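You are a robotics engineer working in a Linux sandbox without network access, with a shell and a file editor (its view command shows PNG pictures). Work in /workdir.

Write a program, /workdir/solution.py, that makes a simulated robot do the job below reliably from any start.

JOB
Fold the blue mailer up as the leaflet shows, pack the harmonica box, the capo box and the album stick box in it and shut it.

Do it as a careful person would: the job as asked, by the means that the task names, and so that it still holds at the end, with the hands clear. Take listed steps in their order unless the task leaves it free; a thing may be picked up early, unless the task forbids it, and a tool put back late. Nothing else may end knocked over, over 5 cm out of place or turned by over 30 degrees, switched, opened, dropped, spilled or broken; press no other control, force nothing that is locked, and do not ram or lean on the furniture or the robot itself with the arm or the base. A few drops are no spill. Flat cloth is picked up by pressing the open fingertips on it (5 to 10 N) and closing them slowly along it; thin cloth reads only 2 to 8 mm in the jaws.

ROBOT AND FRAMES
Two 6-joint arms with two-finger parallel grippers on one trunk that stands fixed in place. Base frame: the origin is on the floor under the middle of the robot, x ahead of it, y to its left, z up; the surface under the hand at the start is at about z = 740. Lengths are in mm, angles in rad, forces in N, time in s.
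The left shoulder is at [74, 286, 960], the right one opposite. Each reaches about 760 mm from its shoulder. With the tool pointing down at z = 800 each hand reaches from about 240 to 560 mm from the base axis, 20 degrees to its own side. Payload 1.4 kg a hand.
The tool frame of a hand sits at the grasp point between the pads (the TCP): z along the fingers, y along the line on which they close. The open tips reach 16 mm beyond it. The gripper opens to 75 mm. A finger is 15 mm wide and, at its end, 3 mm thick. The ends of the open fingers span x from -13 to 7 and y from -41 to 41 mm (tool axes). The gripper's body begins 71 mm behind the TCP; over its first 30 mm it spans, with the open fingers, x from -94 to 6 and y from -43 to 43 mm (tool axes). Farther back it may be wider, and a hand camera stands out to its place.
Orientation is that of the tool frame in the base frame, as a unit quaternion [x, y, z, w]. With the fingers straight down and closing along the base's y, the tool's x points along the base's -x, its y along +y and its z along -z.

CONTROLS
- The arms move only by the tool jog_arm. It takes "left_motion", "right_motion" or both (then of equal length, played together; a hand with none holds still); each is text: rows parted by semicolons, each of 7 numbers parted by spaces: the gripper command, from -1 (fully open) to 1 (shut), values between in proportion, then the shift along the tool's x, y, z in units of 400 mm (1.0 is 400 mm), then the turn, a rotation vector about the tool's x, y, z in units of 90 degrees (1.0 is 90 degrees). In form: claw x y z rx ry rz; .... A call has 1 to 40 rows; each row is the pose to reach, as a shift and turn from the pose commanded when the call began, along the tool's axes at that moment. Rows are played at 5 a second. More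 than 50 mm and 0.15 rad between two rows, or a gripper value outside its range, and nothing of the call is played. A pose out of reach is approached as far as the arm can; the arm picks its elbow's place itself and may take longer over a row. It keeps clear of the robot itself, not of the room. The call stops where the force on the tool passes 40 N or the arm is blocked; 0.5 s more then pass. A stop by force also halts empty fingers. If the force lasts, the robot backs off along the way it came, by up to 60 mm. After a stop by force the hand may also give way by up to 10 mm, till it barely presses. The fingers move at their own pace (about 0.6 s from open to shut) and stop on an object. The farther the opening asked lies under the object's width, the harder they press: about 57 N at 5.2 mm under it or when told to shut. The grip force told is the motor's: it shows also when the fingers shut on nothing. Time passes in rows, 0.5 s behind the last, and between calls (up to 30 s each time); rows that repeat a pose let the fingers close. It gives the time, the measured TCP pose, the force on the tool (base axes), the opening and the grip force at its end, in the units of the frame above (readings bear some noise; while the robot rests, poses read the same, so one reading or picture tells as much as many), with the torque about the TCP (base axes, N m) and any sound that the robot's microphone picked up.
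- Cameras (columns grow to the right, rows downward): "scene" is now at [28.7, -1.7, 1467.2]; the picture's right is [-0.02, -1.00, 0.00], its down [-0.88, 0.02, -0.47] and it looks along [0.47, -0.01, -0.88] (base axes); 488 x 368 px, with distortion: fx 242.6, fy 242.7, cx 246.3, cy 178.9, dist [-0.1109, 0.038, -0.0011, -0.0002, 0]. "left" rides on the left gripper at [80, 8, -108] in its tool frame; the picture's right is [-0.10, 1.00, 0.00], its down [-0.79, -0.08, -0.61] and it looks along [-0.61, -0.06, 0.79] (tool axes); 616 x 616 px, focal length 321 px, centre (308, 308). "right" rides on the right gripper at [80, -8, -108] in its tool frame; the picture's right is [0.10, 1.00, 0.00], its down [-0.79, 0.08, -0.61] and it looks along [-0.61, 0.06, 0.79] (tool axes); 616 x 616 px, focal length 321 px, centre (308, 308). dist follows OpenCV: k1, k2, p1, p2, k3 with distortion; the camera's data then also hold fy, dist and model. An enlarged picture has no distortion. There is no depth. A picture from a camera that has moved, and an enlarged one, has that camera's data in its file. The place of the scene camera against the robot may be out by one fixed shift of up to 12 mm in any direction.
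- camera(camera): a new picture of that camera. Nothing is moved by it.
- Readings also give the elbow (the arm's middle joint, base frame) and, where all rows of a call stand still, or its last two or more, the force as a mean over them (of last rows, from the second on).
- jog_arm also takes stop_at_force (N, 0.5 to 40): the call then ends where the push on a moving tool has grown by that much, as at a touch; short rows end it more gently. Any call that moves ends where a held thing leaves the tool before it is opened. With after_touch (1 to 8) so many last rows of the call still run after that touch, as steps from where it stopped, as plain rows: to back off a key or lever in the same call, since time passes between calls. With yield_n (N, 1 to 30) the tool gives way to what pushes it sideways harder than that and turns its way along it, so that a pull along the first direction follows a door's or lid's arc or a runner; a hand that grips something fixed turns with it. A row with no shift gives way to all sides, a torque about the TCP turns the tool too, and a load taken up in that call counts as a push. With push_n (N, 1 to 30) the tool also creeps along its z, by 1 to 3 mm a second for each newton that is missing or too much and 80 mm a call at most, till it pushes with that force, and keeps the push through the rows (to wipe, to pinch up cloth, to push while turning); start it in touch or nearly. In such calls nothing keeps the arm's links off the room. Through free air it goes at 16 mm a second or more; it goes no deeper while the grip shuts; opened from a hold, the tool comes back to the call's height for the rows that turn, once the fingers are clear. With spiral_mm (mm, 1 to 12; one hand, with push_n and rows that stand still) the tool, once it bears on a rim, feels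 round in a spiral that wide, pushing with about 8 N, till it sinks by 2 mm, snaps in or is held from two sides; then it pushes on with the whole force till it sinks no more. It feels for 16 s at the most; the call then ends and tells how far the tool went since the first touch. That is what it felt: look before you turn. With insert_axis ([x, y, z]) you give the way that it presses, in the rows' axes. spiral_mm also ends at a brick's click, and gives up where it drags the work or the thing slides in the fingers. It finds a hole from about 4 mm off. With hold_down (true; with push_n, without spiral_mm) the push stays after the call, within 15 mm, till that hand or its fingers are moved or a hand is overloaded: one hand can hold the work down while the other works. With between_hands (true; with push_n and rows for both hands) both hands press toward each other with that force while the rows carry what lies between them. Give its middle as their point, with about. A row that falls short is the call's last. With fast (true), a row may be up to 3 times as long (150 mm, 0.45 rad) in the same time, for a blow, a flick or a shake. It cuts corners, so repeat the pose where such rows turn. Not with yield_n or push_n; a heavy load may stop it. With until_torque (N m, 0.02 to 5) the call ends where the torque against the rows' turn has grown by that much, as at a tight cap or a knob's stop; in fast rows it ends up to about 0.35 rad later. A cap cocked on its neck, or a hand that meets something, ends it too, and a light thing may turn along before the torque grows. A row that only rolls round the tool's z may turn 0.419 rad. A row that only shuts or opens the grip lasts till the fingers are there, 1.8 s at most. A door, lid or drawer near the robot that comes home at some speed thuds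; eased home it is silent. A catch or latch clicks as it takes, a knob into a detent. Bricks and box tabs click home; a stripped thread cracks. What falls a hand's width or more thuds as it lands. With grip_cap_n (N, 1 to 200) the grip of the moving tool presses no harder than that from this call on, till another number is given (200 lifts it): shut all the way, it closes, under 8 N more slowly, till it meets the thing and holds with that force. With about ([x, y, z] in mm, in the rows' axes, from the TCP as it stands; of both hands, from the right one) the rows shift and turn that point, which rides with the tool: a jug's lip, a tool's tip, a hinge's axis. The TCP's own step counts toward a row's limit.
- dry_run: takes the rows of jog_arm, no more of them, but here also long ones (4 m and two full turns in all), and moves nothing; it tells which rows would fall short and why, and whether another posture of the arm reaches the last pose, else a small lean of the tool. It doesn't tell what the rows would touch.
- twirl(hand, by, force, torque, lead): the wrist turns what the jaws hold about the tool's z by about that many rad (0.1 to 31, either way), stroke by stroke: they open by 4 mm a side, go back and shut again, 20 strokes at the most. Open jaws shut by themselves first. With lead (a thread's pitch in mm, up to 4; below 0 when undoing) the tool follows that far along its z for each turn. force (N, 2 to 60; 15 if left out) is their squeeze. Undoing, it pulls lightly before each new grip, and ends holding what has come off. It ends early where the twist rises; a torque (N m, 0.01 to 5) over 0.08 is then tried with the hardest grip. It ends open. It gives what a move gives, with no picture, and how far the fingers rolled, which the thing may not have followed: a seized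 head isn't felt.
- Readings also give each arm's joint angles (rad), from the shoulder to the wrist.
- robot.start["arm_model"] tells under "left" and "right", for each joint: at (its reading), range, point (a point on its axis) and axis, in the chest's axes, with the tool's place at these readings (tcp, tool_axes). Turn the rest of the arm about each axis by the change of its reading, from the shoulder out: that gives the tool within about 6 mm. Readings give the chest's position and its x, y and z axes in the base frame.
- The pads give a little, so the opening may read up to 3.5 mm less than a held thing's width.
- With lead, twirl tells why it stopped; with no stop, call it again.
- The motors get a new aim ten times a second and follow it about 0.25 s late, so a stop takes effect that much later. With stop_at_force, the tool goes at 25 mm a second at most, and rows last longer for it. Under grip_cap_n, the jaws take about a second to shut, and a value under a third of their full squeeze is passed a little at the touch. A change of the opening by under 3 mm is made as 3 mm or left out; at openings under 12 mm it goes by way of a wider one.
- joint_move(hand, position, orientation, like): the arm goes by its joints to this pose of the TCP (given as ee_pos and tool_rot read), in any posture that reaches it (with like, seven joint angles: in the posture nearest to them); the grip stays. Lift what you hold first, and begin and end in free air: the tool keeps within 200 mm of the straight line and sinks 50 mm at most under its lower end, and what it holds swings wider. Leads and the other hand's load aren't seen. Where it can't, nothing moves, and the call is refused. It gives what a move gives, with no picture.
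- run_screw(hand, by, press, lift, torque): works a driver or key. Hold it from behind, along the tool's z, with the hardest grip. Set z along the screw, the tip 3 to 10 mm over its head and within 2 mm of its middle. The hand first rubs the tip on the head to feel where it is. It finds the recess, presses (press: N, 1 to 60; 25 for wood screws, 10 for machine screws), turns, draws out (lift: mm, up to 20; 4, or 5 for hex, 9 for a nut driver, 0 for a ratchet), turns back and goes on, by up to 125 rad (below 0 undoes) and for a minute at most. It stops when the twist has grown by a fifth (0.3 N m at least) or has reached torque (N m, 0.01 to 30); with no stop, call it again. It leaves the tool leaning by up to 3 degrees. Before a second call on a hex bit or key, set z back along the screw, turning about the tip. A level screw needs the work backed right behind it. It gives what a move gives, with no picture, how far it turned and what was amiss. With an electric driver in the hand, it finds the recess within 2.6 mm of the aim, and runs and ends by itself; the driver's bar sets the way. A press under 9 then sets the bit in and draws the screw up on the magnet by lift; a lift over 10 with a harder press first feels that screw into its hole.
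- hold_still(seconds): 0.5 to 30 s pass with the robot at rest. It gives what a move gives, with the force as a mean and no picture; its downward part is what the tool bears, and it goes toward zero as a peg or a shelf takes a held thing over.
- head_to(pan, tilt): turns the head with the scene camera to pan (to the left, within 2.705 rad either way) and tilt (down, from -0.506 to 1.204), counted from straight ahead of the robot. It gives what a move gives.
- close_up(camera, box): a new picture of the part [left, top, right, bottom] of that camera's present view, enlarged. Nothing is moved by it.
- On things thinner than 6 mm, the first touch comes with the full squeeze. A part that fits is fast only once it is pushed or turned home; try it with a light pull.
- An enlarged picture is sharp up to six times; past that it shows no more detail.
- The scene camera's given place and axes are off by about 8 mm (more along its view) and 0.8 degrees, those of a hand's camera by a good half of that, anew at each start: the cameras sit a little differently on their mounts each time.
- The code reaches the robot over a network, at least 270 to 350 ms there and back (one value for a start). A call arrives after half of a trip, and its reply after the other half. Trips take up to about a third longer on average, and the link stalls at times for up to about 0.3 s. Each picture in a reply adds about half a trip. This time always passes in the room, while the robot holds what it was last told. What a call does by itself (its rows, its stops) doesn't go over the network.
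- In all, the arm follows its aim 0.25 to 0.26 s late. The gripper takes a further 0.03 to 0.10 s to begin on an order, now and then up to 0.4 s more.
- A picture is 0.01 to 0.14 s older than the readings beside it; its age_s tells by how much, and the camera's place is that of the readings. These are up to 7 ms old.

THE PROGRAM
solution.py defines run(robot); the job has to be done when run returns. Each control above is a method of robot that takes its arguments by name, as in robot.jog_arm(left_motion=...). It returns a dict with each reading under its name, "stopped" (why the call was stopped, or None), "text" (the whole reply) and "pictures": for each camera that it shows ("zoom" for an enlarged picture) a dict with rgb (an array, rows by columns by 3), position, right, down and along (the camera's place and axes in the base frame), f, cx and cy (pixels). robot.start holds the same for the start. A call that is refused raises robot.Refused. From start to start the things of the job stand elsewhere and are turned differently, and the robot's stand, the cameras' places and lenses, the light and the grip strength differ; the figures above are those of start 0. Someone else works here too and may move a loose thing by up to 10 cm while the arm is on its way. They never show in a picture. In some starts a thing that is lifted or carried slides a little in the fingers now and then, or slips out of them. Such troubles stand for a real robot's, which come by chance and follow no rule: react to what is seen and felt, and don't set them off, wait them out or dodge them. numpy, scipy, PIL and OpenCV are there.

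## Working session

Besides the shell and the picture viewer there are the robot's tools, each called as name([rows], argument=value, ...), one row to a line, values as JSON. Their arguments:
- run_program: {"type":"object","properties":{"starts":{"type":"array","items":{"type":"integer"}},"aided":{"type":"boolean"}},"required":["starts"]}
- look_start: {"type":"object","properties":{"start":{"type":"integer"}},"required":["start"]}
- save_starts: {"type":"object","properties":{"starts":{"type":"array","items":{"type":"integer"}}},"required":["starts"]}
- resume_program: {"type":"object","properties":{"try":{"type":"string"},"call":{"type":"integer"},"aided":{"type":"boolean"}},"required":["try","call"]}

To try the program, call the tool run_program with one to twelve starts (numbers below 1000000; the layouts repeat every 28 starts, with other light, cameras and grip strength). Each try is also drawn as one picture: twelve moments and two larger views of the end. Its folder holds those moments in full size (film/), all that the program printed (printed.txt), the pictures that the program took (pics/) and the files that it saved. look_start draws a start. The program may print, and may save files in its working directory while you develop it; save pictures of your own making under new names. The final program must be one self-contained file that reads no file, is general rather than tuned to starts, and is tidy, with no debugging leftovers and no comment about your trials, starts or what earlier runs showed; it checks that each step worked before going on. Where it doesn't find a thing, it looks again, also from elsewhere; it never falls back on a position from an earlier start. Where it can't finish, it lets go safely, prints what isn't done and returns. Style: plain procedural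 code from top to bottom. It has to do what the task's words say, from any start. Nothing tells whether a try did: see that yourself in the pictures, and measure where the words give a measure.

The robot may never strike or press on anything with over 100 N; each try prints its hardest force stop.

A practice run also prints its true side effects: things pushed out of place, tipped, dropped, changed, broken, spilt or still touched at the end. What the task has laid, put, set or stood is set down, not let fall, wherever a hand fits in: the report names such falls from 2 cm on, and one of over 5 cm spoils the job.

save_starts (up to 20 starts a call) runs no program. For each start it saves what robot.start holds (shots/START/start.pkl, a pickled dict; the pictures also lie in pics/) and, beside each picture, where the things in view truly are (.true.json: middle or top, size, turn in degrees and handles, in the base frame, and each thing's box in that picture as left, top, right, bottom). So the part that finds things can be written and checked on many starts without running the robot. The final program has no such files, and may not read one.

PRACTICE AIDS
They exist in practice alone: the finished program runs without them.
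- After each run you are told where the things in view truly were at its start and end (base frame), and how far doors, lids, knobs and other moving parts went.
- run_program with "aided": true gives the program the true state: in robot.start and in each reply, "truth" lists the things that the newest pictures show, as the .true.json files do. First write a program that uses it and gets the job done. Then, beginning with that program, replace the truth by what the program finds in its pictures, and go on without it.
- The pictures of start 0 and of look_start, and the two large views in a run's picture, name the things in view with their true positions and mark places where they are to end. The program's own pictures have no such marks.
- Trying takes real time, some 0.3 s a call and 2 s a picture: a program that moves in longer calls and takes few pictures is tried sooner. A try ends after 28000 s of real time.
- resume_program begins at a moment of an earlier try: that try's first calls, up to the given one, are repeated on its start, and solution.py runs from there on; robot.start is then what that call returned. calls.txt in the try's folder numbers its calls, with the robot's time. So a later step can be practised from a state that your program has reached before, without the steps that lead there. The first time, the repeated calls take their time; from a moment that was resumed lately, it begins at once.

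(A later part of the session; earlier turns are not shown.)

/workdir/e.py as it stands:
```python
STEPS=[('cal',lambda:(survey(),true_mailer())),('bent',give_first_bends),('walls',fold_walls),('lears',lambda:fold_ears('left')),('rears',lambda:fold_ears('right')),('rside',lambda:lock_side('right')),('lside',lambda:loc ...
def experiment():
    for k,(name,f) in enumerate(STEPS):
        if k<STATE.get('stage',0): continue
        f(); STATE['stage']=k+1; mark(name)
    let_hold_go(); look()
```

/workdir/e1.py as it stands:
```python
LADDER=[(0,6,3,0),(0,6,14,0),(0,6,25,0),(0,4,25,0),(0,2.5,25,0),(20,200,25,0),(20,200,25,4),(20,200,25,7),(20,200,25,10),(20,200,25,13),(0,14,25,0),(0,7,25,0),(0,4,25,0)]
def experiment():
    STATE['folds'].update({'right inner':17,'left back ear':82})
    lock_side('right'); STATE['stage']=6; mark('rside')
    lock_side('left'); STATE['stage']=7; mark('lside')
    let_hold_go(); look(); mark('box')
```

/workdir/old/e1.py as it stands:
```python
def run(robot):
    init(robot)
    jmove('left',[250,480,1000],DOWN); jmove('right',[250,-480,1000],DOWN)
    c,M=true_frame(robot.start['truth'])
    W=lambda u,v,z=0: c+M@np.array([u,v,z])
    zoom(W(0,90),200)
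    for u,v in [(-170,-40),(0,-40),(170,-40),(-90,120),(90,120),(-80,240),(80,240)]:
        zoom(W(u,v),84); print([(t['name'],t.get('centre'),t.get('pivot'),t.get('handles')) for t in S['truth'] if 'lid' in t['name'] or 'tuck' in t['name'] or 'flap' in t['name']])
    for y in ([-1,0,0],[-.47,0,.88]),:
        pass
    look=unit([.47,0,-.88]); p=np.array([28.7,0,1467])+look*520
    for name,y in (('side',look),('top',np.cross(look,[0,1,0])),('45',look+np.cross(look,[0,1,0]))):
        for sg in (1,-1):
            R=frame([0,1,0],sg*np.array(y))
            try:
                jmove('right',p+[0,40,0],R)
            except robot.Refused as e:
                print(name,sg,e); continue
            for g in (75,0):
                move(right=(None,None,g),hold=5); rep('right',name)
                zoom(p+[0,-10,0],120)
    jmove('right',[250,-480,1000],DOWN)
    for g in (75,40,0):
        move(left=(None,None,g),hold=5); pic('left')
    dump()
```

```bash
cd /workdir && wc -l src/* dbg.py e.py e1.py && cat src/a_arm.py
```

```text
  368 src/a_arm.py
   50 src/ab_card.py
  313 src/b_see.py
  181 src/bb_look.py
  150 src/c_hands.py
   62 src/cc_plan.py
  378 src/d_fold.py
   91 src/g_main.py
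  128 dbg.py
    6 e.py
    6 e1.py
 1733 total
"""Fold the blue mailer, pack the three boxes and shut it.

Lengths are in mm and angles in degrees unless a name says otherwise.  The mailer's
frame has its origin on the table under the middle of the floor panel, u to the
right along its long side, v toward its back wall and z up.
"""
import cv2
import numpy as np
from scipy.ndimage import map_coordinates
from scipy.optimize import least_squares
from scipy.spatial.transform import Rotation

TABLE = 740.0
HANDS = ("left", "right")
SIDE_OF = {"left": -1, "right": 1}
JOINTS = [0, 1, 3, 4, 5, 6]
OPEN = 75.0
TIP = np.array([1.0, 0.0, 16.0])
PALM = np.array([6.0, 0.0, -71.0])
WRIST = np.array([-44.1, 0.0, -166.3])
UP = np.array([0.0, 0.0, 1.0])
STIFFNESS = np.array([80.0, 80.0, 80.0, 12.0, 12.0, 12.0])  # N m per rad
SAG = np.array([0.0, 1.0, 2.1, 7.3, 14.0, 2.0]) / 1000  # rad per N m, beyond the readings
PLAY = np.array([7, 22, 13, 12, 12, 11]) / 1000  # rad by which friction holds each joint back
BACKLASH = np.array([2.9, 1.3, 0.4, 0.3, 0.3, 1.1]) / 1000  # rad
PARKED = np.array([-0.65, 0.15, 1.6, 1.3, 1.57, -0.5])
STATE = {}


class Trouble(Exception):
    """A step of the job could not be done."""


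# ---------------------------------------------------------------- geometry

def unit(v):
    v = np.asarray(v, float)
    return v / np.linalg.norm(v)


def spin(vector):
    """Rotation matrix of a rotation vector in radians."""
    return cv2.Rodrigues(np.asarray(vector, float))[0]


def spin_of(matrix):
    """Rotation vector of a rotation matrix."""
    return Rotation.from_matrix(matrix).as_rotvec()


def turn(axis, degrees):
    return spin(unit(axis) * np.radians(degrees))


def sin(degrees):
    return np.sin(np.radians(degrees))


def cos(degrees):
    return np.cos(np.radians(degrees))


def axes(pointing, closing):
    """Tool axes with the fingers along `pointing` and the jaws closing along `closing`."""
    z = unit(pointing)
    y = unit(np.asarray(closing, float) - z * np.dot(closing, z))
    return np.column_stack([np.cross(y, z), y, z])


# ---------------------------------------------------------------- the arms

def call(name, **arguments):
    reply = getattr(STATE["robot"], name)(**arguments)
    if "left_ee_pos" in reply:
        STATE["reading"] = reply
        STATE["clicks"] += sum(line.count("click") for line in reply["text"].splitlines() if line.startswith("heard"))
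    return reply


def motors(hand):
    return np.array(STATE["reading"][hand + "_joint angles"])[JOINTS]


def joints(hand):
    return motors(hand) - BACKLASH * STATE[hand]["way"]


def opening(hand):
    return STATE["reading"][hand + "_opening"]


def set_up_arm(hand, start):
    model = start["arm_model"][hand]
    chest = np.array(start["chest position"])
    axis = np.array(model["axis"])[JOINTS]
    arm = STATE[hand] = {
        "at": np.array(model["at"])[JOINTS],
        "range": np.array(model["range"])[JOINTS],
        "point": np.array(model["point"])[JOINTS] + chest,
        "axis": axis / np.linalg.norm(axis, axis=1)[:, None],
        "tcp": np.array(model["tcp"]) + chest,
        "tool": Rotation.from_matrix(np.array(model["tool_axes"]).T).as_matrix(),
        "errors": np.zeros(18),
        "usual": np.array([PLAY, np.zeros(6)]),
        "play": PLAY,
        "bias": np.zeros(6),
        "way": np.zeros(6),
        "grip": OPEN,
        "force": np.zeros(3),
        "lags": [],
        "presses with": TIP,
    }
    arm.update(goal=motors(hand), sent=motors(hand))


def chain(hand, q):
    """Tool pose, joint points and joint axes as the motors' readings give them."""
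    arm = STATE[hand]
    rotation, shift, points, directions = np.eye(3), np.zeros(3), [], []
    for point, axis, angle in zip(arm["point"], arm["axis"], q - arm["at"]):
        points.append(rotation @ point + shift)
        directions.append(rotation @ axis)
        step = spin(axis * angle)
        shift = shift + rotation @ (point - step @ point)
        rotation = rotation @ step
    return rotation @ arm["tcp"] + shift, rotation @ arm["tool"], np.array(points), np.array(directions)


def true_chain(hand, q, errors=None):
    """The same with the arm's sag and its calibrated joint offsets and mounting error."""
    errors = STATE[hand]["errors"] if errors is None else errors
    p, tool, points, directions = chain(hand, q + errors[:6])
    arms = 1.2 * (p + tool @ [-35, 0, -110] - points)  # kg mm about each joint
    arms[1:3] += 0.95 * points[3] + 0.45 * points[2] - 1.4 * points[1:3]
    arms[1] += 0.6 * (points[2] - points[1])
    sag = (SAG * 0.00981 * (arms[:, 0] * directions[:, 1] - arms[:, 1] * directions[:, 0]))[:, None] * directions
    p, tool = p + np.cross(sag, p - points).sum(0), spin(sag.sum(0)) @ tool
    lean, foot = spin(errors[9:12]), points[0]
    return (lean @ (p - foot) + foot + errors[6:9], lean @ tool,
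            (points - foot) @ lean.T + foot + errors[6:9], directions @ lean.T)


def pose(hand):
    """Where the tool is now."""
    return true_chain(hand, joints(hand))[:2]


def aim(hand):
    """Where the tool was last asked to be."""
    return true_chain(hand, STATE[hand]["goal"])[:2]


def rough_angles(hand, p, tool):
    """Joint angles for arrays of tool poses in closed form, and how many mm of reach they leave to spare."""
    arm, side = STATE[hand], SIDE_OF[hand]
    x, y, z = (p + tool @ WRIST - arm["errors"][6:9] - arm["point"][0]).T
    azimuth = np.arctan2(y, x)
    pitch, yaw, roll = (Rotation.from_rotvec(-azimuth[:, None] * UP) * Rotation.from_matrix(tool)).as_euler("YXZ").T
    pitch %= 2 * np.pi
    out, high = np.hypot(x, y) - 20 - 74 * np.sin(pitch), z - 41 - 74 * np.cos(pitch)
    span = np.hypot(out, high)
    bend = np.arccos(np.clip((span ** 2 - 264 ** 2 - 252.2 ** 2) / (2 * 264 * 252.2), -1, 0.99))
    shoulder = np.arctan2(out, high) - np.arctan2(252.2 * np.sin(bend), 264 + 252.2 * np.cos(bend))
    q = np.column_stack([side * azimuth, shoulder, bend + 0.24, pitch - shoulder - bend - 0.24,
                         np.pi / 2 + side * yaw, side * roll]) - arm["errors"][:6]
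    to_limits = np.minimum(q - arm["range"][:, 0], arm["range"][:, 1] - q).min(1)
    return q, np.minimum(514 - span, 150 * (to_limits - 0.04))


def solve(hand, p, tool, q=None, margin=0.04):
    """Joint angles for a tool pose, and by how many mm they miss it."""
    low, high = STATE[hand]["range"].T + [[margin], [-margin]]
    low[2] = 0.33
    q = np.clip(rough_angles(hand, p[None], tool[None])[0][0] if q is None else q, low, high)
    for _ in range(40):
        at, now, points, directions = true_chain(hand, q)
        miss = np.r_[p - at, 100 * spin_of(tool @ now.T)]
        if np.linalg.norm(miss) < 0.05:
            break
        jacobian = np.vstack([np.cross(directions, at - points).T, 100 * directions.T])
        step = np.linalg.solve(jacobian.T @ jacobian + 20 * np.eye(6), jacobian.T @ miss)
        free = ~(((q <= low) & (step < 0)) | ((q >= high) & (step > 0)))
        if not free.all():
            jacobian = jacobian * free
            step = np.linalg.solve(jacobian.T @ jacobian + 20 * np.eye(6), jacobian.T @ miss)
        if np.abs(step).max() < 1e-4:
            break
        q = np.clip(q + step * min(1, 0.4 / np.abs(step).max()), low, high)
    return q, np.linalg.norm(miss)


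def swing(hand, q):
    """Go by the joints; this also tells the robot's own aim afresh."""
    arm = STATE[hand]
    p, tool = chain(hand, q)[:2]
    call("joint_move", hand=hand, position=p.tolist(),
         orientation=Rotation.from_matrix(tool).as_quat().tolist(), like=np.insert(q, 2, 0).tolist())
    arm.update(goal=q.copy(), sent=q.copy(), way=np.zeros(6), force=np.zeros(3))


def take_up_aims(reply, moving):
    """After a call that was cut short, start afresh from where the arms are; a hand that held on presses again."""
    for hand in HANDS:
        if "commanded pose is now the measured one" in reply["text"]:
            STATE[hand].update(sent=motors(hand), way=np.zeros(6))
            if hand in moving:
                STATE[hand].update(goal=joints(hand), force=np.zeros(3))
        elif hand in moving:
            swing(hand, motors(hand))
    for hand in HANDS:
        arm = STATE[hand]
        if hand not in moving and arm["force"].any():
            play({hand: [(arm["goal"], arm["grip"], arm["force"])]})


def send(rows, **options):
    """Play rows of (joint angles, opening) for one hand or both; True if all were played."""
    count = len(next(iter(rows.values())))
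    for first in range(0, count, 40):
        motions = {}
        for hand, part in rows.items():
            p0, tool0 = chain(hand, STATE[hand]["sent"])[:2]
            lines = []
            for q, grip in part[first:first + 40]:
                p, tool = chain(hand, q)[:2]
                row = [1 - 2 * grip / OPEN, *(tool0.T @ (p - p0) / 400), *(spin_of(tool0.T @ tool) / (np.pi / 2))]
                lines.append(" ".join("%.5f" % x for x in row))
            motions[hand + "_motion"] = ";".join(lines)
            STATE[hand].update(sent=q, grip=grip)
        reply = call("jog_arm", **motions, **options)
        if reply["stopped"] or "out of reach" in reply["text"]:
            take_up_aims(reply, rows)
            return False
    return True


def levers(hand, q):
    """How far the point that presses goes for each radian of each joint, and the joints' axes."""
    p, tool, points, directions = true_chain(hand, q)
    return np.cross(directions, p + tool @ STATE[hand]["presses with"] - points), directions


def strain(hand, q, force):
    """How far the joints' aims must lie beyond them for the fingertips to give this force.

    The force is cut down where the tool would trail its aim so far that the arm counts as blocked.
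    """
    if not force.any():
        return np.zeros(6)
    lever, directions = levers(hand, q)
    give = lever @ force / 1000 / STIFFNESS
    return give * min(1, 0.27 / np.linalg.norm(give @ directions))


def play(paths, rest=2, **options):
    """Follow paths of (joint angles, opening, force), leading each joint by its friction play."""
    aims = {}
    for hand, path in paths.items():
        arm = STATE[hand]
        aims[hand] = [(arm["sent"], arm["grip"])]
        for q, grip, force in path:
            way = np.clip(arm["way"] + (q - arm["goal"]) / 0.002, -1, 1)
            led = q + strain(hand, q, force) + way * arm["play"] + arm["bias"]
            aims[hand].append((np.clip(led, arm["range"][:, 0] + 0.01, arm["range"][:, 1] - 0.01), grip))
            arm.update(goal=q, way=way, force=force)
    rows = {hand: [] for hand in paths}
    for k in range(1, len(next(iter(aims.values())))):
        parts = 1
        for hand in paths:
            (p0, tool0), (p1, tool1) = (chain(hand, aims[hand][i][0])[:2] for i in (k - 1, k))
            need = max(np.linalg.norm(p1 - p0) / 46, np.linalg.norm(spin_of(tool0.T @ tool1)) / 0.14)
            parts = max(parts, int(np.ceil(need)))
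        for hand in paths:
            (q0, _), (q1, grip) = aims[hand][k - 1:k + 1]
            rows[hand] += [(q0 + (q1 - q0) * (i + 1) / parts, grip) for i in range(parts)]
    return send({hand: part + part[-1:] * rest for hand, part in rows.items()}, **options)


def move(left=None, right=None, step=35.0, rest=2, **options):
    """Go in straight lines through waypoints (place, axes, opening, force); None keeps a value."""
    ways = {hand: way if isinstance(way, list) else [way]
            for hand, way in zip(HANDS, (left, right)) if way is not None}
    last = {hand: (*aim(hand), STATE[hand]["grip"], STATE[hand]["force"]) for hand in ways}
    angles = {hand: STATE[hand]["goal"] for hand in ways}
    paths = {hand: [] for hand in ways}
    for k in range(max(len(way) for way in ways.values())):
        ahead, count = {}, 1
        for hand, way in ways.items():
            given = (*way[min(k, len(way) - 1)], None, None, None)
            ahead[hand] = [old if new is None else new for old, new in zip(last[hand], given)]
            shift = np.linalg.norm(ahead[hand][0] - last[hand][0])
            twist = np.linalg.norm(spin_of(last[hand][1].T @ ahead[hand][1]))
            press = np.linalg.norm(ahead[hand][3] - last[hand][3])
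            count = max(count, int(np.ceil(max(shift / step, twist / 0.115, press / 4) - 0.02)))
        for hand in ways:
            (p0, tool0, _, force0), (p1, tool1, grip, force1) = last[hand], ahead[hand]
            twist = spin_of(tool0.T @ tool1)
            for share in np.arange(1, count + 1) / count:
                angles[hand], miss = solve(hand, p0 + (p1 - p0) * share, tool0 @ spin(twist * share), angles[hand])
                STATE["miss"] = max(STATE.get("miss", 0), miss)
                paths[hand].append((angles[hand], min(grip, OPEN), force0 + (force1 - force0) * share))
        last = ahead
    return play(paths, rest, **options)


def lack(hand):
    """How far the fingertips are short of their aim."""
    (p, tool), (p_aim, tool_aim) = pose(hand), aim(hand)
    return p_aim - p + (tool_aim - tool) @ TIP


def follow(most=8.0, level=False, **ways):
    """Go through waypoints against a resistance, adding the force that it turns out to need.

    `most` limits that force; with `level` the push downward is left as it is given.
    """
    mask = np.array([1, 1, not level])
    extra = {hand: np.zeros(3) for hand in ways}
    for stage in zip(*ways.values()):
        if not move(**{hand: (*w[:3], w[3] + extra[hand]) for hand, w in zip(ways, stage)}, step=14, rest=1):
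            return False
        for hand in ways:
            lever = levers(hand, STATE[hand]["goal"])[0]
            give = lever.T @ (lever / STIFFNESS[:, None]) / 1000
            extra[hand] += 0.7 * mask * np.linalg.solve(give + 0.5 * np.eye(3), mask * lack(hand))
            extra[hand] *= min(1, most / (np.linalg.norm(extra[hand]) + 1e-9))
    return True


def travel(left=None, right=None, rest=2):
    """Go by the joints to (joint angles, opening), both hands together."""
    goals = {hand: goal for hand, goal in zip(HANDS, (left, right)) if goal is not None}
    for hand in goals:
        STATE[hand]["play"], STATE[hand]["bias"] = STATE[hand]["usual"].copy()
    count = 1 + int(max(np.abs(q - STATE[hand]["goal"]).max() for hand, (q, _) in goals.items()) / 0.09)
    return play({hand: [(STATE[hand]["goal"] + (q - STATE[hand]["goal"]) * (i + 1) / count, grip, np.zeros(3))
                        for i in range(count)] for hand, (q, grip) in goals.items()}, rest)


def settle(*hands, within=1.0, tries=3):
    """In free air, work off what the tools still lack of their aims, and lead the joints that much more from here on."""
    for attempt in range(tries + 1):
        rows = {}
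        for hand in hands:
            arm = STATE[hand]
            short = np.clip(arm["goal"] - joints(hand), -0.02, 0.02)
            arm["play"] = np.clip(arm["play"] + arm["way"] * short / 2, 0, 0.05)
            arm["bias"] = np.clip(arm["bias"] + np.abs(arm["way"]) * short / 2, -0.03, 0.03)
            if np.linalg.norm(lack(hand)) > within and attempt < tries:
                arm["way"] = np.where(np.abs(short) > 0.0015, np.sign(short), arm["way"])
                led = arm["goal"] + arm["way"] * arm["play"] + arm["bias"]
                rows[hand] = [(np.clip(led, arm["range"][:, 0] + 0.01, arm["range"][:, 1] - 0.01), arm["grip"])] * 3
        if not rows:
            return
        send(rows)
        hands = list(rows)


def note_lag(hand):
    """Learn the joints' friction play from where a free move has come to rest."""
    arm = STATE[hand]
    arm["lags"].append((arm["way"].copy(), arm["sent"] - joints(hand)))
    way, lag = (np.array(column) for column in zip(*arm["lags"]))
    for j in range(6):
        used = np.abs(way[:, j]) > 0.99
        rows = np.vstack([np.column_stack([way[used, j], np.ones(used.sum())]), [[0.5, 0], [0, 0.7]]])
        fit = np.linalg.lstsq(rows, np.r_[lag[used, j], 0.5 * PLAY[j], 0], rcond=None)[0]
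        arm["usual"][:, j] = np.clip(fit, [0, -0.012], [0.04, 0.012])
```

```bash
cd /workdir && cat src/ab_card.py src/c_hands.py
```

```text
# ---------------------------------------------------------------- the mailer

CARD = 2.8


def card_panels():
    """Each panel's parent, a point on its crease, the way out from it and its outline on the flat blank."""
    panels = {
        "floor": (None, None, None, [(-103.3, -59), (103.3, -59), (103.3, 59), (-103.3, 59)]),
        "front": ("floor", (0, -59), (0, -1), [(-100.5, -131.8), (100.5, -131.8), (100.5, -59), (-100.5, -59)]),
        "back": ("floor", (0, 59), (0, 1), [(-100.5, 59), (100.5, 59), (100.5, 131.8), (-100.5, 131.8)]),
        "lid": ("back", (0, 131.8), (0, 1), [(-92.3, 131.8), (92.3, 131.8), (92.3, 245.5), (-92.3, 245.5)]),
        "flap": ("lid", (0, 245.5), (0, 1), [(-87.2, 245.5), (87.2, 245.5), (87.2, 289), (81, 304.5), (65, 310.9),
                                             (-65, 310.9), (-81, 304.5), (-87.2, 289)]),
    }
    for side, s in SIDE_OF.items():
        def mirrored(outline, t=1):
            return [(s * u, t * v) for u, v in outline][::s * t]

        ear = [(100, 62), (151, 62), (154.4, 66), (154.4, 114.2), (130, 127.9), (100, 130)]
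        wing = [(92.1, 133.5), (110, 137.8), (125.8, 146.5), (135.9, 155.2), (145.6, 166.6), (155, 181.6), (155, 215.7),
                (92.1, 238.4)]
        panels.update({
            side + " front ear": ("front", (s * 100, -95), (s, 0), mirrored(ear, -1)),
            side + " back ear": ("back", (s * 100, 95), (s, 0), mirrored(ear)),
            side + " outer": ("floor", (s * 103.3, 0), (s, 0),
                              mirrored([(103.3, -60.2), (176.4, -60.2), (176.4, 60.2), (103.3, 60.2)])),
            side + " top": (side + " outer", (s * 176.4, 0), (s, 0),
                            mirrored([(176.4, -56.3), (183.2, -56), (183.2, 56), (176.4, 56.3)])),
            side + " inner": (side + " top", (s * 183.2, 0), (s, 0),
                              mirrored([(183.2, -56), (253.3, -53), (253.3, 53), (183.2, 56)])),
            side + " wing": ("lid", (s * 92.1, 190), (s, 0), mirrored(wing)),
        })
    return panels


PANELS = card_panels()


def folded(name, points, folds):
    """Where points (u, v, height over the mid-plane) of a panel of the flat blank lie with these folds made."""
    points = np.asarray(points, float)
    while name != "floor":
        parent, crease, out, _ = PANELS[name]
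        crease = np.array([*crease, 0.0])
        points = (points - crease) @ turn([out[1], -out[0], 0], folds.get(name, 0.0)).T + crease
        name = parent
    return points + CARD / 2 * UP


# ---------------------------------------------------------------- hand work on the mailer

CREEP = 1.12  # how much farther sliding fingertips go than the card under them


def other(hand):
    return HANDS[hand == "left"]


def at(point, lean, grip=0.0, finger=0, force=(0, 0, 0), mirror=1):
    """A waypoint with a fingertip at a point of the mailer's frame.

    `lean` is (camera, tilt, pitch): the azimuth of the hand's camera side, the fingers' tilt from
    straight down toward a quarter turn left of it, and their pitch away from it.  `finger` is 0 for
    the middle between the tips, else +1 for the finger that a positive tilt lowers or -1 for the other.
    """
    camera, tilt, pitch = lean
    flip = np.array([mirror, 1, 1])
    x = heading(flip * [cos(camera), sin(camera), 0])
    tool = np.column_stack([x, np.cross(-UP, x), -UP]) @ turn([1, 0, 0], mirror * tilt) @ turn([0, 1, 0], -pitch)
    tip = TIP + [0, mirror * finger * (grip / 2 + 1), 0]
    return place(flip * point) - tool @ tip, tool, grip, heading(flip * force)


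def raised(waypoint, height):
    return waypoint[0] + height * UP, waypoint[1], waypoint[2], np.zeros(3)


def angles_for(hand, waypoint):
    q, miss = solve(hand, *waypoint[:2])
    if miss > 8:
        raise Trouble(f"a place is out of the {hand} hand's reach")
    return q, waypoint[2]


def go_to(**waypoints):
    travel(**{hand: angles_for(hand, waypoint) for hand, waypoint in waypoints.items()}, rest=0)


def rise(*hands, height=90):
    """Take the pressure off and go straight up."""
    move(**{hand: [raised((*aim(hand), None), 0), raised((*aim(hand), None), height)] for hand in hands}, rest=0)


def park(*hands):
    away = {hand: (PARKED, 0.0) for hand in hands
            if hand != STATE.get("holder") and np.abs(STATE[hand]["goal"] - PARKED).max() > 0.05}
    if away:
        travel(**away)


def bear_down(newtons, height=90, **waypoints):
    """Come down from above and press the fingertips on these places."""
    go_to(**{hand: raised(w, height) for hand, w in waypoints.items()})
    for above, within in ((20, 4), (8, 1.5)):
        move(**{hand: raised(w, above) for hand, w in waypoints.items()})
        settle(*waypoints, within=within)
    move(**{hand: [raised(w, 0), (*w[:3], -newtons * UP)] for hand, w in waypoints.items()})


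def tip_height(p, tool, grip):
    """How far the lowest corner of the fingertips is above the table."""
    return min((p + tool @ [x, s * (grip / 2 + 2), TIP[2]])[2] for x in (-5, 7) for s in (-1, 1)) - TABLE


def feel_table(hand, waypoint, height=0.0):
    """Touch the table, or a surface this high above it, under a waypoint and correct the arm's height by it."""
    down = height - tip_height(*waypoint[:3])
    move(**{hand: raised(waypoint, down + 14)}, step=25)
    settle(hand, within=2.5)
    move(**{hand: [raised(waypoint, down), (None, None, None, -6 * UP)]}, step=5, rest=3)
    STATE[hand]["errors"][8] -= np.clip(tip_height(*pose(hand), opening(hand)) - height + 0.5, -9, 9)
    move(**{hand: raised(waypoint, down + 7)}, rest=0)


def reaching(hand, spot):
    """A waypoint with the shut fingers on a spot of the room, leaning outward as far as the reach needs."""
    away = (spot - STATE[hand]["point"][0]) * [1, 1, 0]
    across = np.cross(UP, unit(away))
    tool = turn(across, -np.interp(np.linalg.norm(away), [400, 540, 600], [0, 28, 44])) @ axes(-UP, across)
    return spot - tool @ TIP, tool, 0.0, np.zeros(3)


def along_slide(goal, what, beyond=CREEP):
    """What a function gives at each stage of a slide of the mailer to a new pose."""
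    start = np.array(STATE["mailer"])
    stages = []
    for share in np.linspace(0, beyond, 2 + int(max(np.abs(goal - start) * [1, 1, 3]) / 20)):
        STATE["mailer"] = start + (goal - start) * share
        stages.append(what())
    STATE["mailer"] = start
    return stages


def slide(goal, **holds):
    """Press the hands on the mailer, each as its function gives, and slide it to a new pose."""
    ways = {hand: along_slide(goal, hold) for hand, hold in holds.items()}
    bear_down(10, **{hand: way[0] for hand, way in ways.items()})
    for hand, way in ways.items():
        steps = np.diff([p + tool @ TIP for p, tool, _, _ in way], axis=0)
        ways[hand] = [(*w[:3], 10 * (0.45 * step / max(np.linalg.norm(step), 3) - UP)) for w, step in zip(way[1:], steps)]
    follow(6, True, **{hand: way + way[-1:] for hand, way in ways.items()})
    rise(*ways)


def slide_flat(goal, spots):
    """Slide the flat blank by the two of these spots that the hands reach best."""
    track = np.array(along_slide(goal, lambda: place(spots)))
    cost = {}
    for hand in HANDS:
        reach = np.linalg.norm((track - STATE[hand]["point"][0])[..., :2], axis=2)
        cost[hand] = (np.maximum(reach - 470, 0) + 4 * np.maximum(reach - 580, 0) + 4 * np.maximum(290 - reach, 0)
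                      + 4 * np.maximum(290 - track[..., 0], 0)).max(0)
    apart = (track[:, :, None, 1] - track[:, None, :, 1]).min(0)
    total = cost["left"][:, None] + cost["right"] + 4 * np.maximum(150 - apart, 0) + 0.3 * np.maximum(300 - apart, 0)
    left, right = np.unravel_index(total.argmin(), total.shape)
    slide(goal, left=lambda: reaching("left", place(spots[left])), right=lambda: reaching("right", place(spots[right])))


def arc(wall, along, radius, angle):
    """A point that swings with a wall of the floor: `along` its crease, `radius` out and `angle` up."""
    _, crease, out, _ = PANELS[wall]
    out = np.array([*out, 0.0])
    return np.array([*crease, CARD / 2]) + along * np.abs(np.cross(UP, out)) + radius * (out * cos(angle) + UP * sin(angle))


def swung(waypoint, wall, angle):
    """A waypoint carried round a wall's crease as if the hand were fixed to the wall."""
    _, crease, out, _ = PANELS[wall]
    pivot, step = place([*crease, CARD / 2]), turn(heading([out[1], -out[0], 0]), angle)
    return pivot + step @ (waypoint[0] - pivot), step @ waypoint[1], waypoint[2], step @ waypoint[3]


def pinch(hand, newtons):
    """Shut the jaws on a panel that lies between them."""
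    move(**{hand: (None, None, 8.0)})
    move(**{hand: (None, None, 0.0)}, rest=5, grip_cap_n=newtons)
    return 0.7 < opening(hand) < 7


def carry(hand, goal):
    """Move the mailer to a new pose by the panel that this hand grips."""
    p, tool = aim(hand)
    p, tool = (p - place([0, 0, 0])) @ turn(UP, STATE["mailer"][2]), turn(UP, -STATE["mailer"][2]) @ tool
    move(**{hand: (None, None, None, np.zeros(3))}, rest=0)
    move(**{hand: along_slide(goal, lambda: (place(p), heading(tool.T).T), 1.0)[1:]}, step=15)
    settle(hand, within=2)
    STATE["mailer"] = np.array(goal)
```

```bash
cd /workdir && cat src/d_fold.py
```

```text
# ---------------------------------------------------------------- first bends

# Panels that get a first bend, so that a finger fits under them: free edge, way out, camera side, span, roll.
FLIPS = {
    "front": ((50, -131.8), -90, 180, 70, 43),
    "left inner": ((-253.3, 0), 180, -90, 68, 46),
    "left wing": ((-155, 198), 180, -90, 61, 46),
    "right inner": ((253.3, 0), 0, -90, 68, 46),
}
SLIDE_SPOTS = np.array([(u, v, CARD) for u, v in (
    (-160, -35), (-160, 35), (-70, 0), (0, 0), (70, 0), (160, -35), (160, 35), (-70, 100), (70, 100), (-65, 200), (65, 200))])


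def rolled(name, pitch, angle, grip=0.0, newtons=0.0, shift=0.0):
    """One fingertip on a flat panel near its crease and the other at its free edge, rolled up about the first."""
    edge, out, camera, span, _ = FLIPS[name]
    outward = np.array([cos(out), sin(out), 0])
    middle = [*edge, CARD] + outward * (shift - span) + (outward * cos(angle) + UP * sin(angle)) * span / 2
    return at(middle, (camera, np.sign(sin(out - camera)) * angle, pitch), grip, force=-newtons * UP)


def ways_to_loosen(poses, name):
    """For each hand and pitch, what a first bend leaves to spare at these poses."""
    edge, out, _, span, top = FLIPS[name]
    table = on_table(poses, [(edge[0] + 5 * cos(out), edge[1] + 5 * sin(out), 0)])
    return {(hand, pitch): np.minimum(table, reach_to_spare(poses, **{hand: [
        raised(rolled(name, pitch, 0, span), 60), rolled(name, pitch, 0, span, 20), rolled(name, pitch, top, span, 20)]}))
        for pitch in (0, 10, 20, 30) for hand in HANDS}


def loosen(name, shift):
    """Pinch a flat panel between its free edge and its face and roll the hand, so that it keeps a bend.

    The hand aims `shift` mm outward; gives the shift that the jaws' opening then calls for.
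    """
    spares = ways_to_loosen(STATE["mailer"][None], name)
    hand, pitch = max(spares, key=lambda way: min(spares[way][0], 25) - 0.3 * way[1])
    _, out, camera, span, top = FLIPS[name]
    wide, tight, inward = min(span + 10, OPEN), span - 15.0, np.sign(sin(out - camera))
    STATE[hand]["presses with"] = TIP + [0, inward * span / 2, 0]
    bear_down(20, 60, **{hand: rolled(name, pitch, -3.2, wide, 0, shift)})
    angle = np.clip(-inward * np.degrees(pose(hand)[1][2, 1]) - 0.4, -3.2, -1.2)
    move(**{hand: rolled(name, pitch, angle, wide, 20, shift)}, rest=0)
    move(**{hand: (None, None, tight)}, rest=6, grip_cap_n=8)
    short = span - opening(hand)
    if short < 6:
        for angle in (20, top):
            move(**{hand: rolled(name, pitch, angle, tight, 20, shift)}, step=2)
            if opening(hand) < span - 12:
                break
        angle = max(angle - 31, 0)
        move(**{hand: rolled(name, pitch, angle, tight, 20, shift)}, step=4)
        STATE["folds"][name] = 14
    move(**{hand: rolled(name, pitch, angle, wide, 0, shift)}, rest=4, grip_cap_n=200)
    STATE[hand]["presses with"] = TIP
    rise(hand, height=60)
    park(hand)
    return np.clip(shift + (2.5 if short > 9 else -0.7), -1, 4)


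# ---------------------------------------------------------------- front and back walls

def under_wing(u, z, angle=0.0):
    """The left hand's lower finger under the lid's left wing, with the back wall at this angle."""
    push = (0.5, 0, min(angle, 30) / 20) if angle else (0, 0, 0)
    return swung(at((u, 199, z), (-90, 60, 12), 40, 1, push), "back", angle)


def behind_lid(angle, newtons=0.0, out=0.0):
    """The left hand's shut fingertips on the outside of the lid, with the back wall at this angle.

    They go down toward the lid's crease as the ears begin to rub, or the lid would bend instead.
    """
    normal = np.array([0, -sin(angle), cos(angle)])
    lean = -90, np.interp(angle, [95, 150], [55, 45]), np.interp(angle, [55, 85, 150], [15, 0, -20])
    spot = arc("back", np.interp(angle, [60, 120], [-82, -45]) - out, np.interp(angle, [100, 135], [135, 90]), angle)
    return at(spot - 5 * normal, lean, force=newtons * normal)


def beside_lid(angle, grip=0.0):
    return at(arc("back", -185, 135, angle) + [0, 0, 25], (-90, 38, 12), grip, 1)


def on_floor():
    return at((35, 0, CARD), (225, -48, 0), force=-15 * UP)


def on_outer_wall():
    return at((148, -40, CARD), (-75, -42, 12), force=-20 * UP)


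def spare_to_lift_back_wall(poses):
    return reach_to_spare(poses, right=[on_floor(), raised(on_floor(), 90)],
                          left=[under_wing(-180, 5), under_wing(-98, 2, 60), behind_lid(10, 0, 90), behind_lid(92)])


def lift_back_wall(top):
    """Lift the lid by its left wing and push on from behind, till the back wall keeps half its bend."""
    go_to(left=beside_lid(12, 40))
    bear_down(15, right=on_floor())
    if fold("back") < 15:
        feel_table("left", under_wing(-178, 7))
        move(left=[under_wing(-172, 5), under_wing(-122, 5)], step=12)
        follow(2, left=[under_wing(np.interp(angle, [8, 24], [-116, -98]), 2, angle) for angle in np.linspace(8, 60, 7)])
        call("hold_still", seconds=3)
        move(left=[raised(under_wing(u, 2, angle), 0) for u, angle in ((-105, 45), (-115, 30), (-125, 22), (-195, 22))])
        STATE["folds"].update({"back": 24, "left wing": 23})
        look("back")
    if fold("back") > 15:
        push_back_wall(top, 3)
    rise("right", height=50)
    park(*HANDS)


def push_back_wall(top, seconds):
    """Come in behind the lid from the left, push the back wall to this angle and let it spring back."""
    start, rest = fold("back"), 0.66 * top - 9
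    low = max(start - 14, 6)
    move(left=[behind_lid(low, 0, 90), behind_lid(low)], step=15)
    for most, angles in ((3, np.arange(start, min(top, 130) - 5, 12)), (3 + 6 * (top > 130), [*np.arange(132, top - 2, 6), top, top])):
        follow(most, left=[behind_lid(angle, np.interp(angle, [start, start + 25, 120, 150], [0.5, 1.5, 2, 5])) for angle in angles])
    call("hold_still", seconds=seconds)
    move(left=[*(behind_lid(angle, (angle - rest) / 30) for angle in np.linspace(top - 15, rest, 4)),
               behind_lid(rest - 14), behind_lid(rest - 14, 0, 90), beside_lid(rest - 8)], step=15)
    STATE["folds"]["back"] = rest


def spare_for_back_wall(poses):
    return reach_to_spare(poses, right=[on_outer_wall()], left=[
        beside_lid(38), behind_lid(32, 0, 90), behind_lid(32), behind_lid(100), behind_lid(150, 5), behind_lid(76, 0, 90)])


def raise_back_wall(top):
    """Fold the back wall far over, so that it springs back to upright."""
    go_to(left=beside_lid(fold("back") - 8))
    bear_down(20, 70, right=on_outer_wall())
    push_back_wall(top, 8)
    rise("right", height=60)
    park(*HANDS)


def at_side(hand, u, z, tilt, pitch, grip, force=(0, 0, 0), v=12):
    """The outer finger at a side of the mailer."""
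    return at((u, v, z), (-90, -tilt, pitch), grip, -1, force, SIDE_OF[hand])


def spare_for_inner_wall(poses, hand):
    return reach_to_spare(poses, **{hand: [at_side(hand, u, z, 52, 8, 40, v=-4) for u, z in ((275, 70), (262, 5), (235, 5))]})


def slip_under_inner_wall(hand, v):
    go_to(**{hand: at_side(hand, 275, 70, 52, 8, 40, v=v)})
    feel_table(hand, at_side(hand, 264, 8, 52, 8, 40, v=v))
    move(**{hand: [at_side(hand, u, 6, 52, 8, 40, v=v) for u in (258, 236)]}, step=10)


def carry_by_side(goal):
    """Move the mailer by a loosened inner wall."""
    hand = max(HANDS, key=lambda h: min(spare_for_inner_wall(np.array([STATE["mailer"], goal]), h).min(), 10) + SIDE_OF[h])
    slip_under_inner_wall(hand, 0)
    move(**{hand: at((183.2 + 52 * cos(34), 0, 1.4 + 52 * sin(34)), (-90, -52, 8), 20, mirror=SIDE_OF[hand])})
    if pinch(hand, 20):
        carry(hand, goal)
    move(**{hand: (None, None, 30.0)}, rest=3, grip_cap_n=200)
    move(**{hand: [at_side(hand, 256, 44, 52, 8, 30, v=0), at_side(hand, 268, 80, 52, 8, 30, v=0)]})
    park(hand)


def under_front_wall(point, angle=0.0, newtons=0.0):
    return at(point, (-8, np.interp(angle, [50, 110], [30, 55]), 32), np.interp(angle, [60, 110], [45, 28]), 1,
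              newtons * np.array([0, sin(angle), cos(angle)]))


def before_front_wall(angle, newtons=0.0, radius=None):
    """The right hand's lower finger on the outside of the front wall."""
    return under_front_wall(arc("front", 52, radius or np.interp(angle, [0, 30, 100], [63, 58, 54]), angle), angle, newtons)


def spare_for_front_wall(poses):
    left = [at(point, (180, 0, 28)) for point in ((-110, -50, 130), (-45, 18, CARD))]
    right = [at((72, -140, 100), (0, 10, 32), 45, 1), under_front_wall((52, -140, 5)), before_front_wall(76, 0, 98), before_front_wall(140)]
    return reach_to_spare(poses, left=left, right=right)


def raise_front_wall(top):
    """With the left hand holding the floor down, fold the front wall far over."""
    lean, start = (180, -1, 28), fold("front")
    go_to(left=at((-110, -50, 130), lean))
    move(left=[at((-45, -25, 100), lean), at((-45, -25 if start < 35 else 0, 28), lean)], rest=0)
    bear_down(22, 24, left=at((-45, 18, CARD), lean))
    go_to(right=at((72, -140, 100), (0, 10, 32), 45, 1))
    if start < 35:
        feel_table("right", under_front_wall((52, -140, 7)))
        move(right=[under_front_wall((52, v, 8)) for v in (-136, -122)], step=8)
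    else:
        move(right=[before_front_wall(start - 20, 0, 100), before_front_wall(start - 20)], step=15)
    angles = np.r_[np.arange(max(start - 2, 12), top - 4, 12), top, top]
    follow(right=[before_front_wall(angle, min((angle - start + 14) / 14, 4)) for angle in angles])
    call("hold_still", seconds=8)
    move(right=[before_front_wall(125, 2), before_front_wall(110, 1), before_front_wall(90), before_front_wall(76),
                before_front_wall(76, 0, 98), at((150, -100, 100), (0, 10, 40)), at((220, -80, 100), (0, 10, 40))])
    move(left=[at(point, lean) for point in ((-45, 18, CARD), (-45, 0, 50), (-60, -20, 110), (-170, -50, 130))])
    park(*HANDS)
    STATE["folds"]["front"] = 82


# ---------------------------------------------------------------- holding the mailer by its front wall

def on_front_wall(hand, angle, radius, grip):
    return at(arc("front", -55, radius, angle), (180, angle - 90, 28), grip, mirror=-SIDE_OF[hand])


def spare_for_hold(poses, hand):
    return reach_to_spare(poses, **{hand: [on_front_wall(hand, 84, 135, 40), on_front_wall(hand, 91, 42, 0)]})


def press_down(hand):
    move(**{hand: (None, None, None, -10 * UP)})


def take_hold(hand):
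    """Grip the front wall, stand it upright and hold the mailer down by it."""
    for _ in range(3):
        look()
        angle = fold("front")
        go_to(**{hand: on_front_wall(hand, angle, 135, 40)})
        move(**{hand: on_front_wall(hand, angle, 100, 40)})
        settle(hand, within=2)
        move(**{hand: on_front_wall(hand, angle, 42, 40)}, step=20)
        settle(hand, within=1.5)
        if pinch(hand, 200):
            move(**{hand: on_front_wall(hand, 91, 42, 0)})
            STATE["folds"]["front"], STATE["holder"] = 90, hand
            return press_down(hand)
        move(**{hand: on_front_wall(hand, angle, 135, 40)})
        park(hand)
    raise Trouble("the front wall could not be gripped")


def let_hold_go():
    hand = STATE.pop("holder", None)
    if hand:
        move(**{hand: (None, None, None, np.zeros(3))}, rest=0)
        move(**{hand: (None, None, 36.0)}, rest=3)
        move(**{hand: [on_front_wall(hand, 88, 105, 36), on_front_wall(hand, 80, 140, 36)]}, rest=0)
        park(hand)


def hold_for(worker, need, liked):
    """Have the other hand hold the mailer where this one has the room that it needs."""
    hand = other(worker)
    if STATE.get("holder") != hand:
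        let_hold_go()
        take_hold(hand)
        look()
    goal = choose_pose([need, lambda poses: spare_for_hold(poses, hand)], liked)[0]
    if (goal != STATE["mailer"]).any():
        carry(hand, goal)
        press_down(hand)
        look()


# ---------------------------------------------------------------- ears and sides

def on_ear(hand, end, angle, radius=46, newtons=0.0, lift=0):
    """The shut fingertips on the outside of an ear, near its foot so that its wall does not give way instead."""
    side, way, name = SIDE_OF[hand], -1 if end == "front" else 1, f"{hand} {end} ear"
    lean = (-90, -np.interp(angle, [20, 90, 140], [45, 55, 54]),
            np.interp(angle, [0, 40, 90, 140], [20, 32, 39, 46] if way > 0 else [18, 22, 22, 18]))
    spot = [side * (100 + radius), way * 76, -np.interp(angle, [20, 90], [8, 3])]
    u, v, z = folded(name, spot, {**STATE["folds"], name: angle})
    return at((side * u, v, max(z, 10) + lift), lean, force=newtons * np.array([-sin(angle), -way * cos(angle), 0]), mirror=side)


def spare_for_ears(poses, hand):
    return reach_to_spare(poses, **{hand: [on_ear(hand, end, *stage) for end in ("front", "back")
                                           for stage in ((-8, 85, 0, 50), (-12, 60), (60,), (140,))]})


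def fold_ear(hand, end, top):
    start = fold(f"{hand} {end} ear")
    go_to(**{hand: on_ear(hand, end, start - 8, 85, 0, 50)})
    move(**{hand: on_ear(hand, end, start - 10, 75, 0, 14)}, rest=0)
    if start < 30:
        feel_table(hand, on_ear(hand, end, start - 17, 48))
    else:
        move(**{hand: on_ear(hand, end, start - 17, 48)})
    angles = np.r_[np.arange(start + 5, top - 5, 14), top, top]
    follow(4, **{hand: [on_ear(hand, end, angle, 46, min((angle - start) / 10, 3)) for angle in angles]})
    call("hold_still", seconds=7)
    move(**{hand: [*(on_ear(hand, end, *stage) for stage in ((110, 45, 2), (90,), (70,), (55, 52, 0, 10))),
                   at((190, 0, 70), (-90, -52, 20), mirror=SIDE_OF[hand])]})
    park(hand)
    STATE["folds"][f"{hand} {end} ear"] = 85


def behind_wing(u, angle, newtons=0.0):
    return at(folded("lid", (u, 196, -4), {"back": angle}), (-90, -55, 18), force=(0, -newtons, 0))


def right_back_wall():
    """Draw the back wall upright by the lid's right wing; handling leaves it leaning back."""
    start = min(fold("back"), 86) - 12
    go_to(right=behind_wing(215, 95))
    move(right=[behind_wing(195, start), behind_wing(132, start)])
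    follow(3, right=[behind_wing(132, angle, newtons) for angle, newtons in ((start + 10, 0.2), (88, 0.4), (95, 0.6), (98, 0.6))])
    call("hold_still", seconds=4)
    move(right=behind_wing(132, 80), step=4)
    move(right=[behind_wing(132, 74), behind_wing(195, 74), behind_wing(205, 100)])
    park("right")
    STATE["folds"]["back"] = 87


def lifting_side(hand, angle, newtons=0.0):
    u, _, z = arc("right outer", 0, 131, angle)
    return at_side(hand, u, z, 52, np.interp(angle, [10, 70], [8, 35]), 40, newtons * np.array([-sin(angle), 0, cos(angle)]),
                   np.interp(angle, [10, 70], [-8, -20]))


def spare_for_side(poses, hand):
    way = [lifting_side(hand, 56), lifting_side(hand, 108), at_side(hand, 215, 62, 55, 27, 55), at_side(hand, 106, 15, 0, 42, 14)]
    if hand == "right":
        way += [behind_wing(215, 95), behind_wing(195, 70), behind_wing(132, 70)]
    return np.minimum(spare_for_inner_wall(poses, hand), reach_to_spare(poses, **{hand: way}))


def raise_side(hand):
    """Lift a side by its inner wall till the outer wall has passed upright."""
    slip_under_inner_wall(hand, -8)
    move(**{hand: [lifting_side(hand, angle, min(angle / 30, 1.2)) for angle in (14, 28, 42, 56, 70, 84, 96, 108)]}, step=12)
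    call("hold_still", seconds=3)
    move(**{hand: [*(lifting_side(hand, angle) for angle in (90, 70, 58)), at_side(hand, 215, 115, 52, 27, 40, v=-15),
                   at_side(hand, 250, 90, 55, 27, 55)]})
    park(hand)
    STATE["folds"][hand + " outer"] = 55


def insist(hand, waypoint, **options):
    """Make a move, and once more if it is cut short."""
    return move(**{hand: waypoint}, **options) or move(**{hand: waypoint}, **options)


LADDER = []


def astride(hand, z, grip, newtons=0.0, splay=0.0):
    """The jaws on both sides of a rolled wall and the palm on its top; `splay` swings the tips outward."""
    return at((99.5 + 58 * sin(splay), 12, z), (-90, splay, 42), grip, 0, (0, 0.3 * newtons, -newtons), SIDE_OF[hand])


def press_home(hand):
    for grip, cap, newtons, splay in LADDER:
        if STATE["clicks"] < 2:
            insist(hand, astride(hand, 16, grip, newtons, splay), step=5, rest=8, grip_cap_n=cap)


def roll_side(hand):
    """Roll the inner wall over between the jaws and press it home with the palm; True if its tabs click."""
    go_to(**{hand: at_side(hand, 250, 90, 55, 27, 55)})
    move(**{hand: at_side(hand, 215, 62, 55, 27, 55)}, rest=0)
    move(**{hand: [at_side(hand, u, 62, 55, 30, 55, (-newtons, 0, 0)) for u, newtons in ((170, 0), (150, 1), (130, 1.5), (116, 2), (108, 2))]},
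         step=12)
    follow(4, **{hand: [at_side(hand, 107, z, tilt, pitch, grip, (-1.5, 0, -1))
                        for z, tilt, pitch, grip in ((60, 42, 33, 58), (56, 30, 36, 58), (48, 24, 40, 58), (38, 24, 42, 58), (30, 24, 42, 56))]})
    STATE["clicks"] = 0
    for z, tilt, grip in ((29, 20, 44), (28, 15, 34), (26, 11, 27), (24, 6, 19), (22, 1, 14)):
        insist(hand, at_side(hand, 106, z, tilt, 42, grip), rest=3, step=3)
    STATE[hand]["presses with"] = PALM
    press_home(hand)
    insist(hand, astride(hand, 22, 18), rest=4, grip_cap_n=200)
    STATE[hand]["presses with"] = TIP
    move(**{hand: at_side(hand, 122, 30, 0, 42, 45)})
    rise(hand, height=70)
    move(**{hand: at_side(hand, 220, 110, 0, 25, 60)}, rest=0)
    park(hand)
    return STATE["clicks"] >= 2
```

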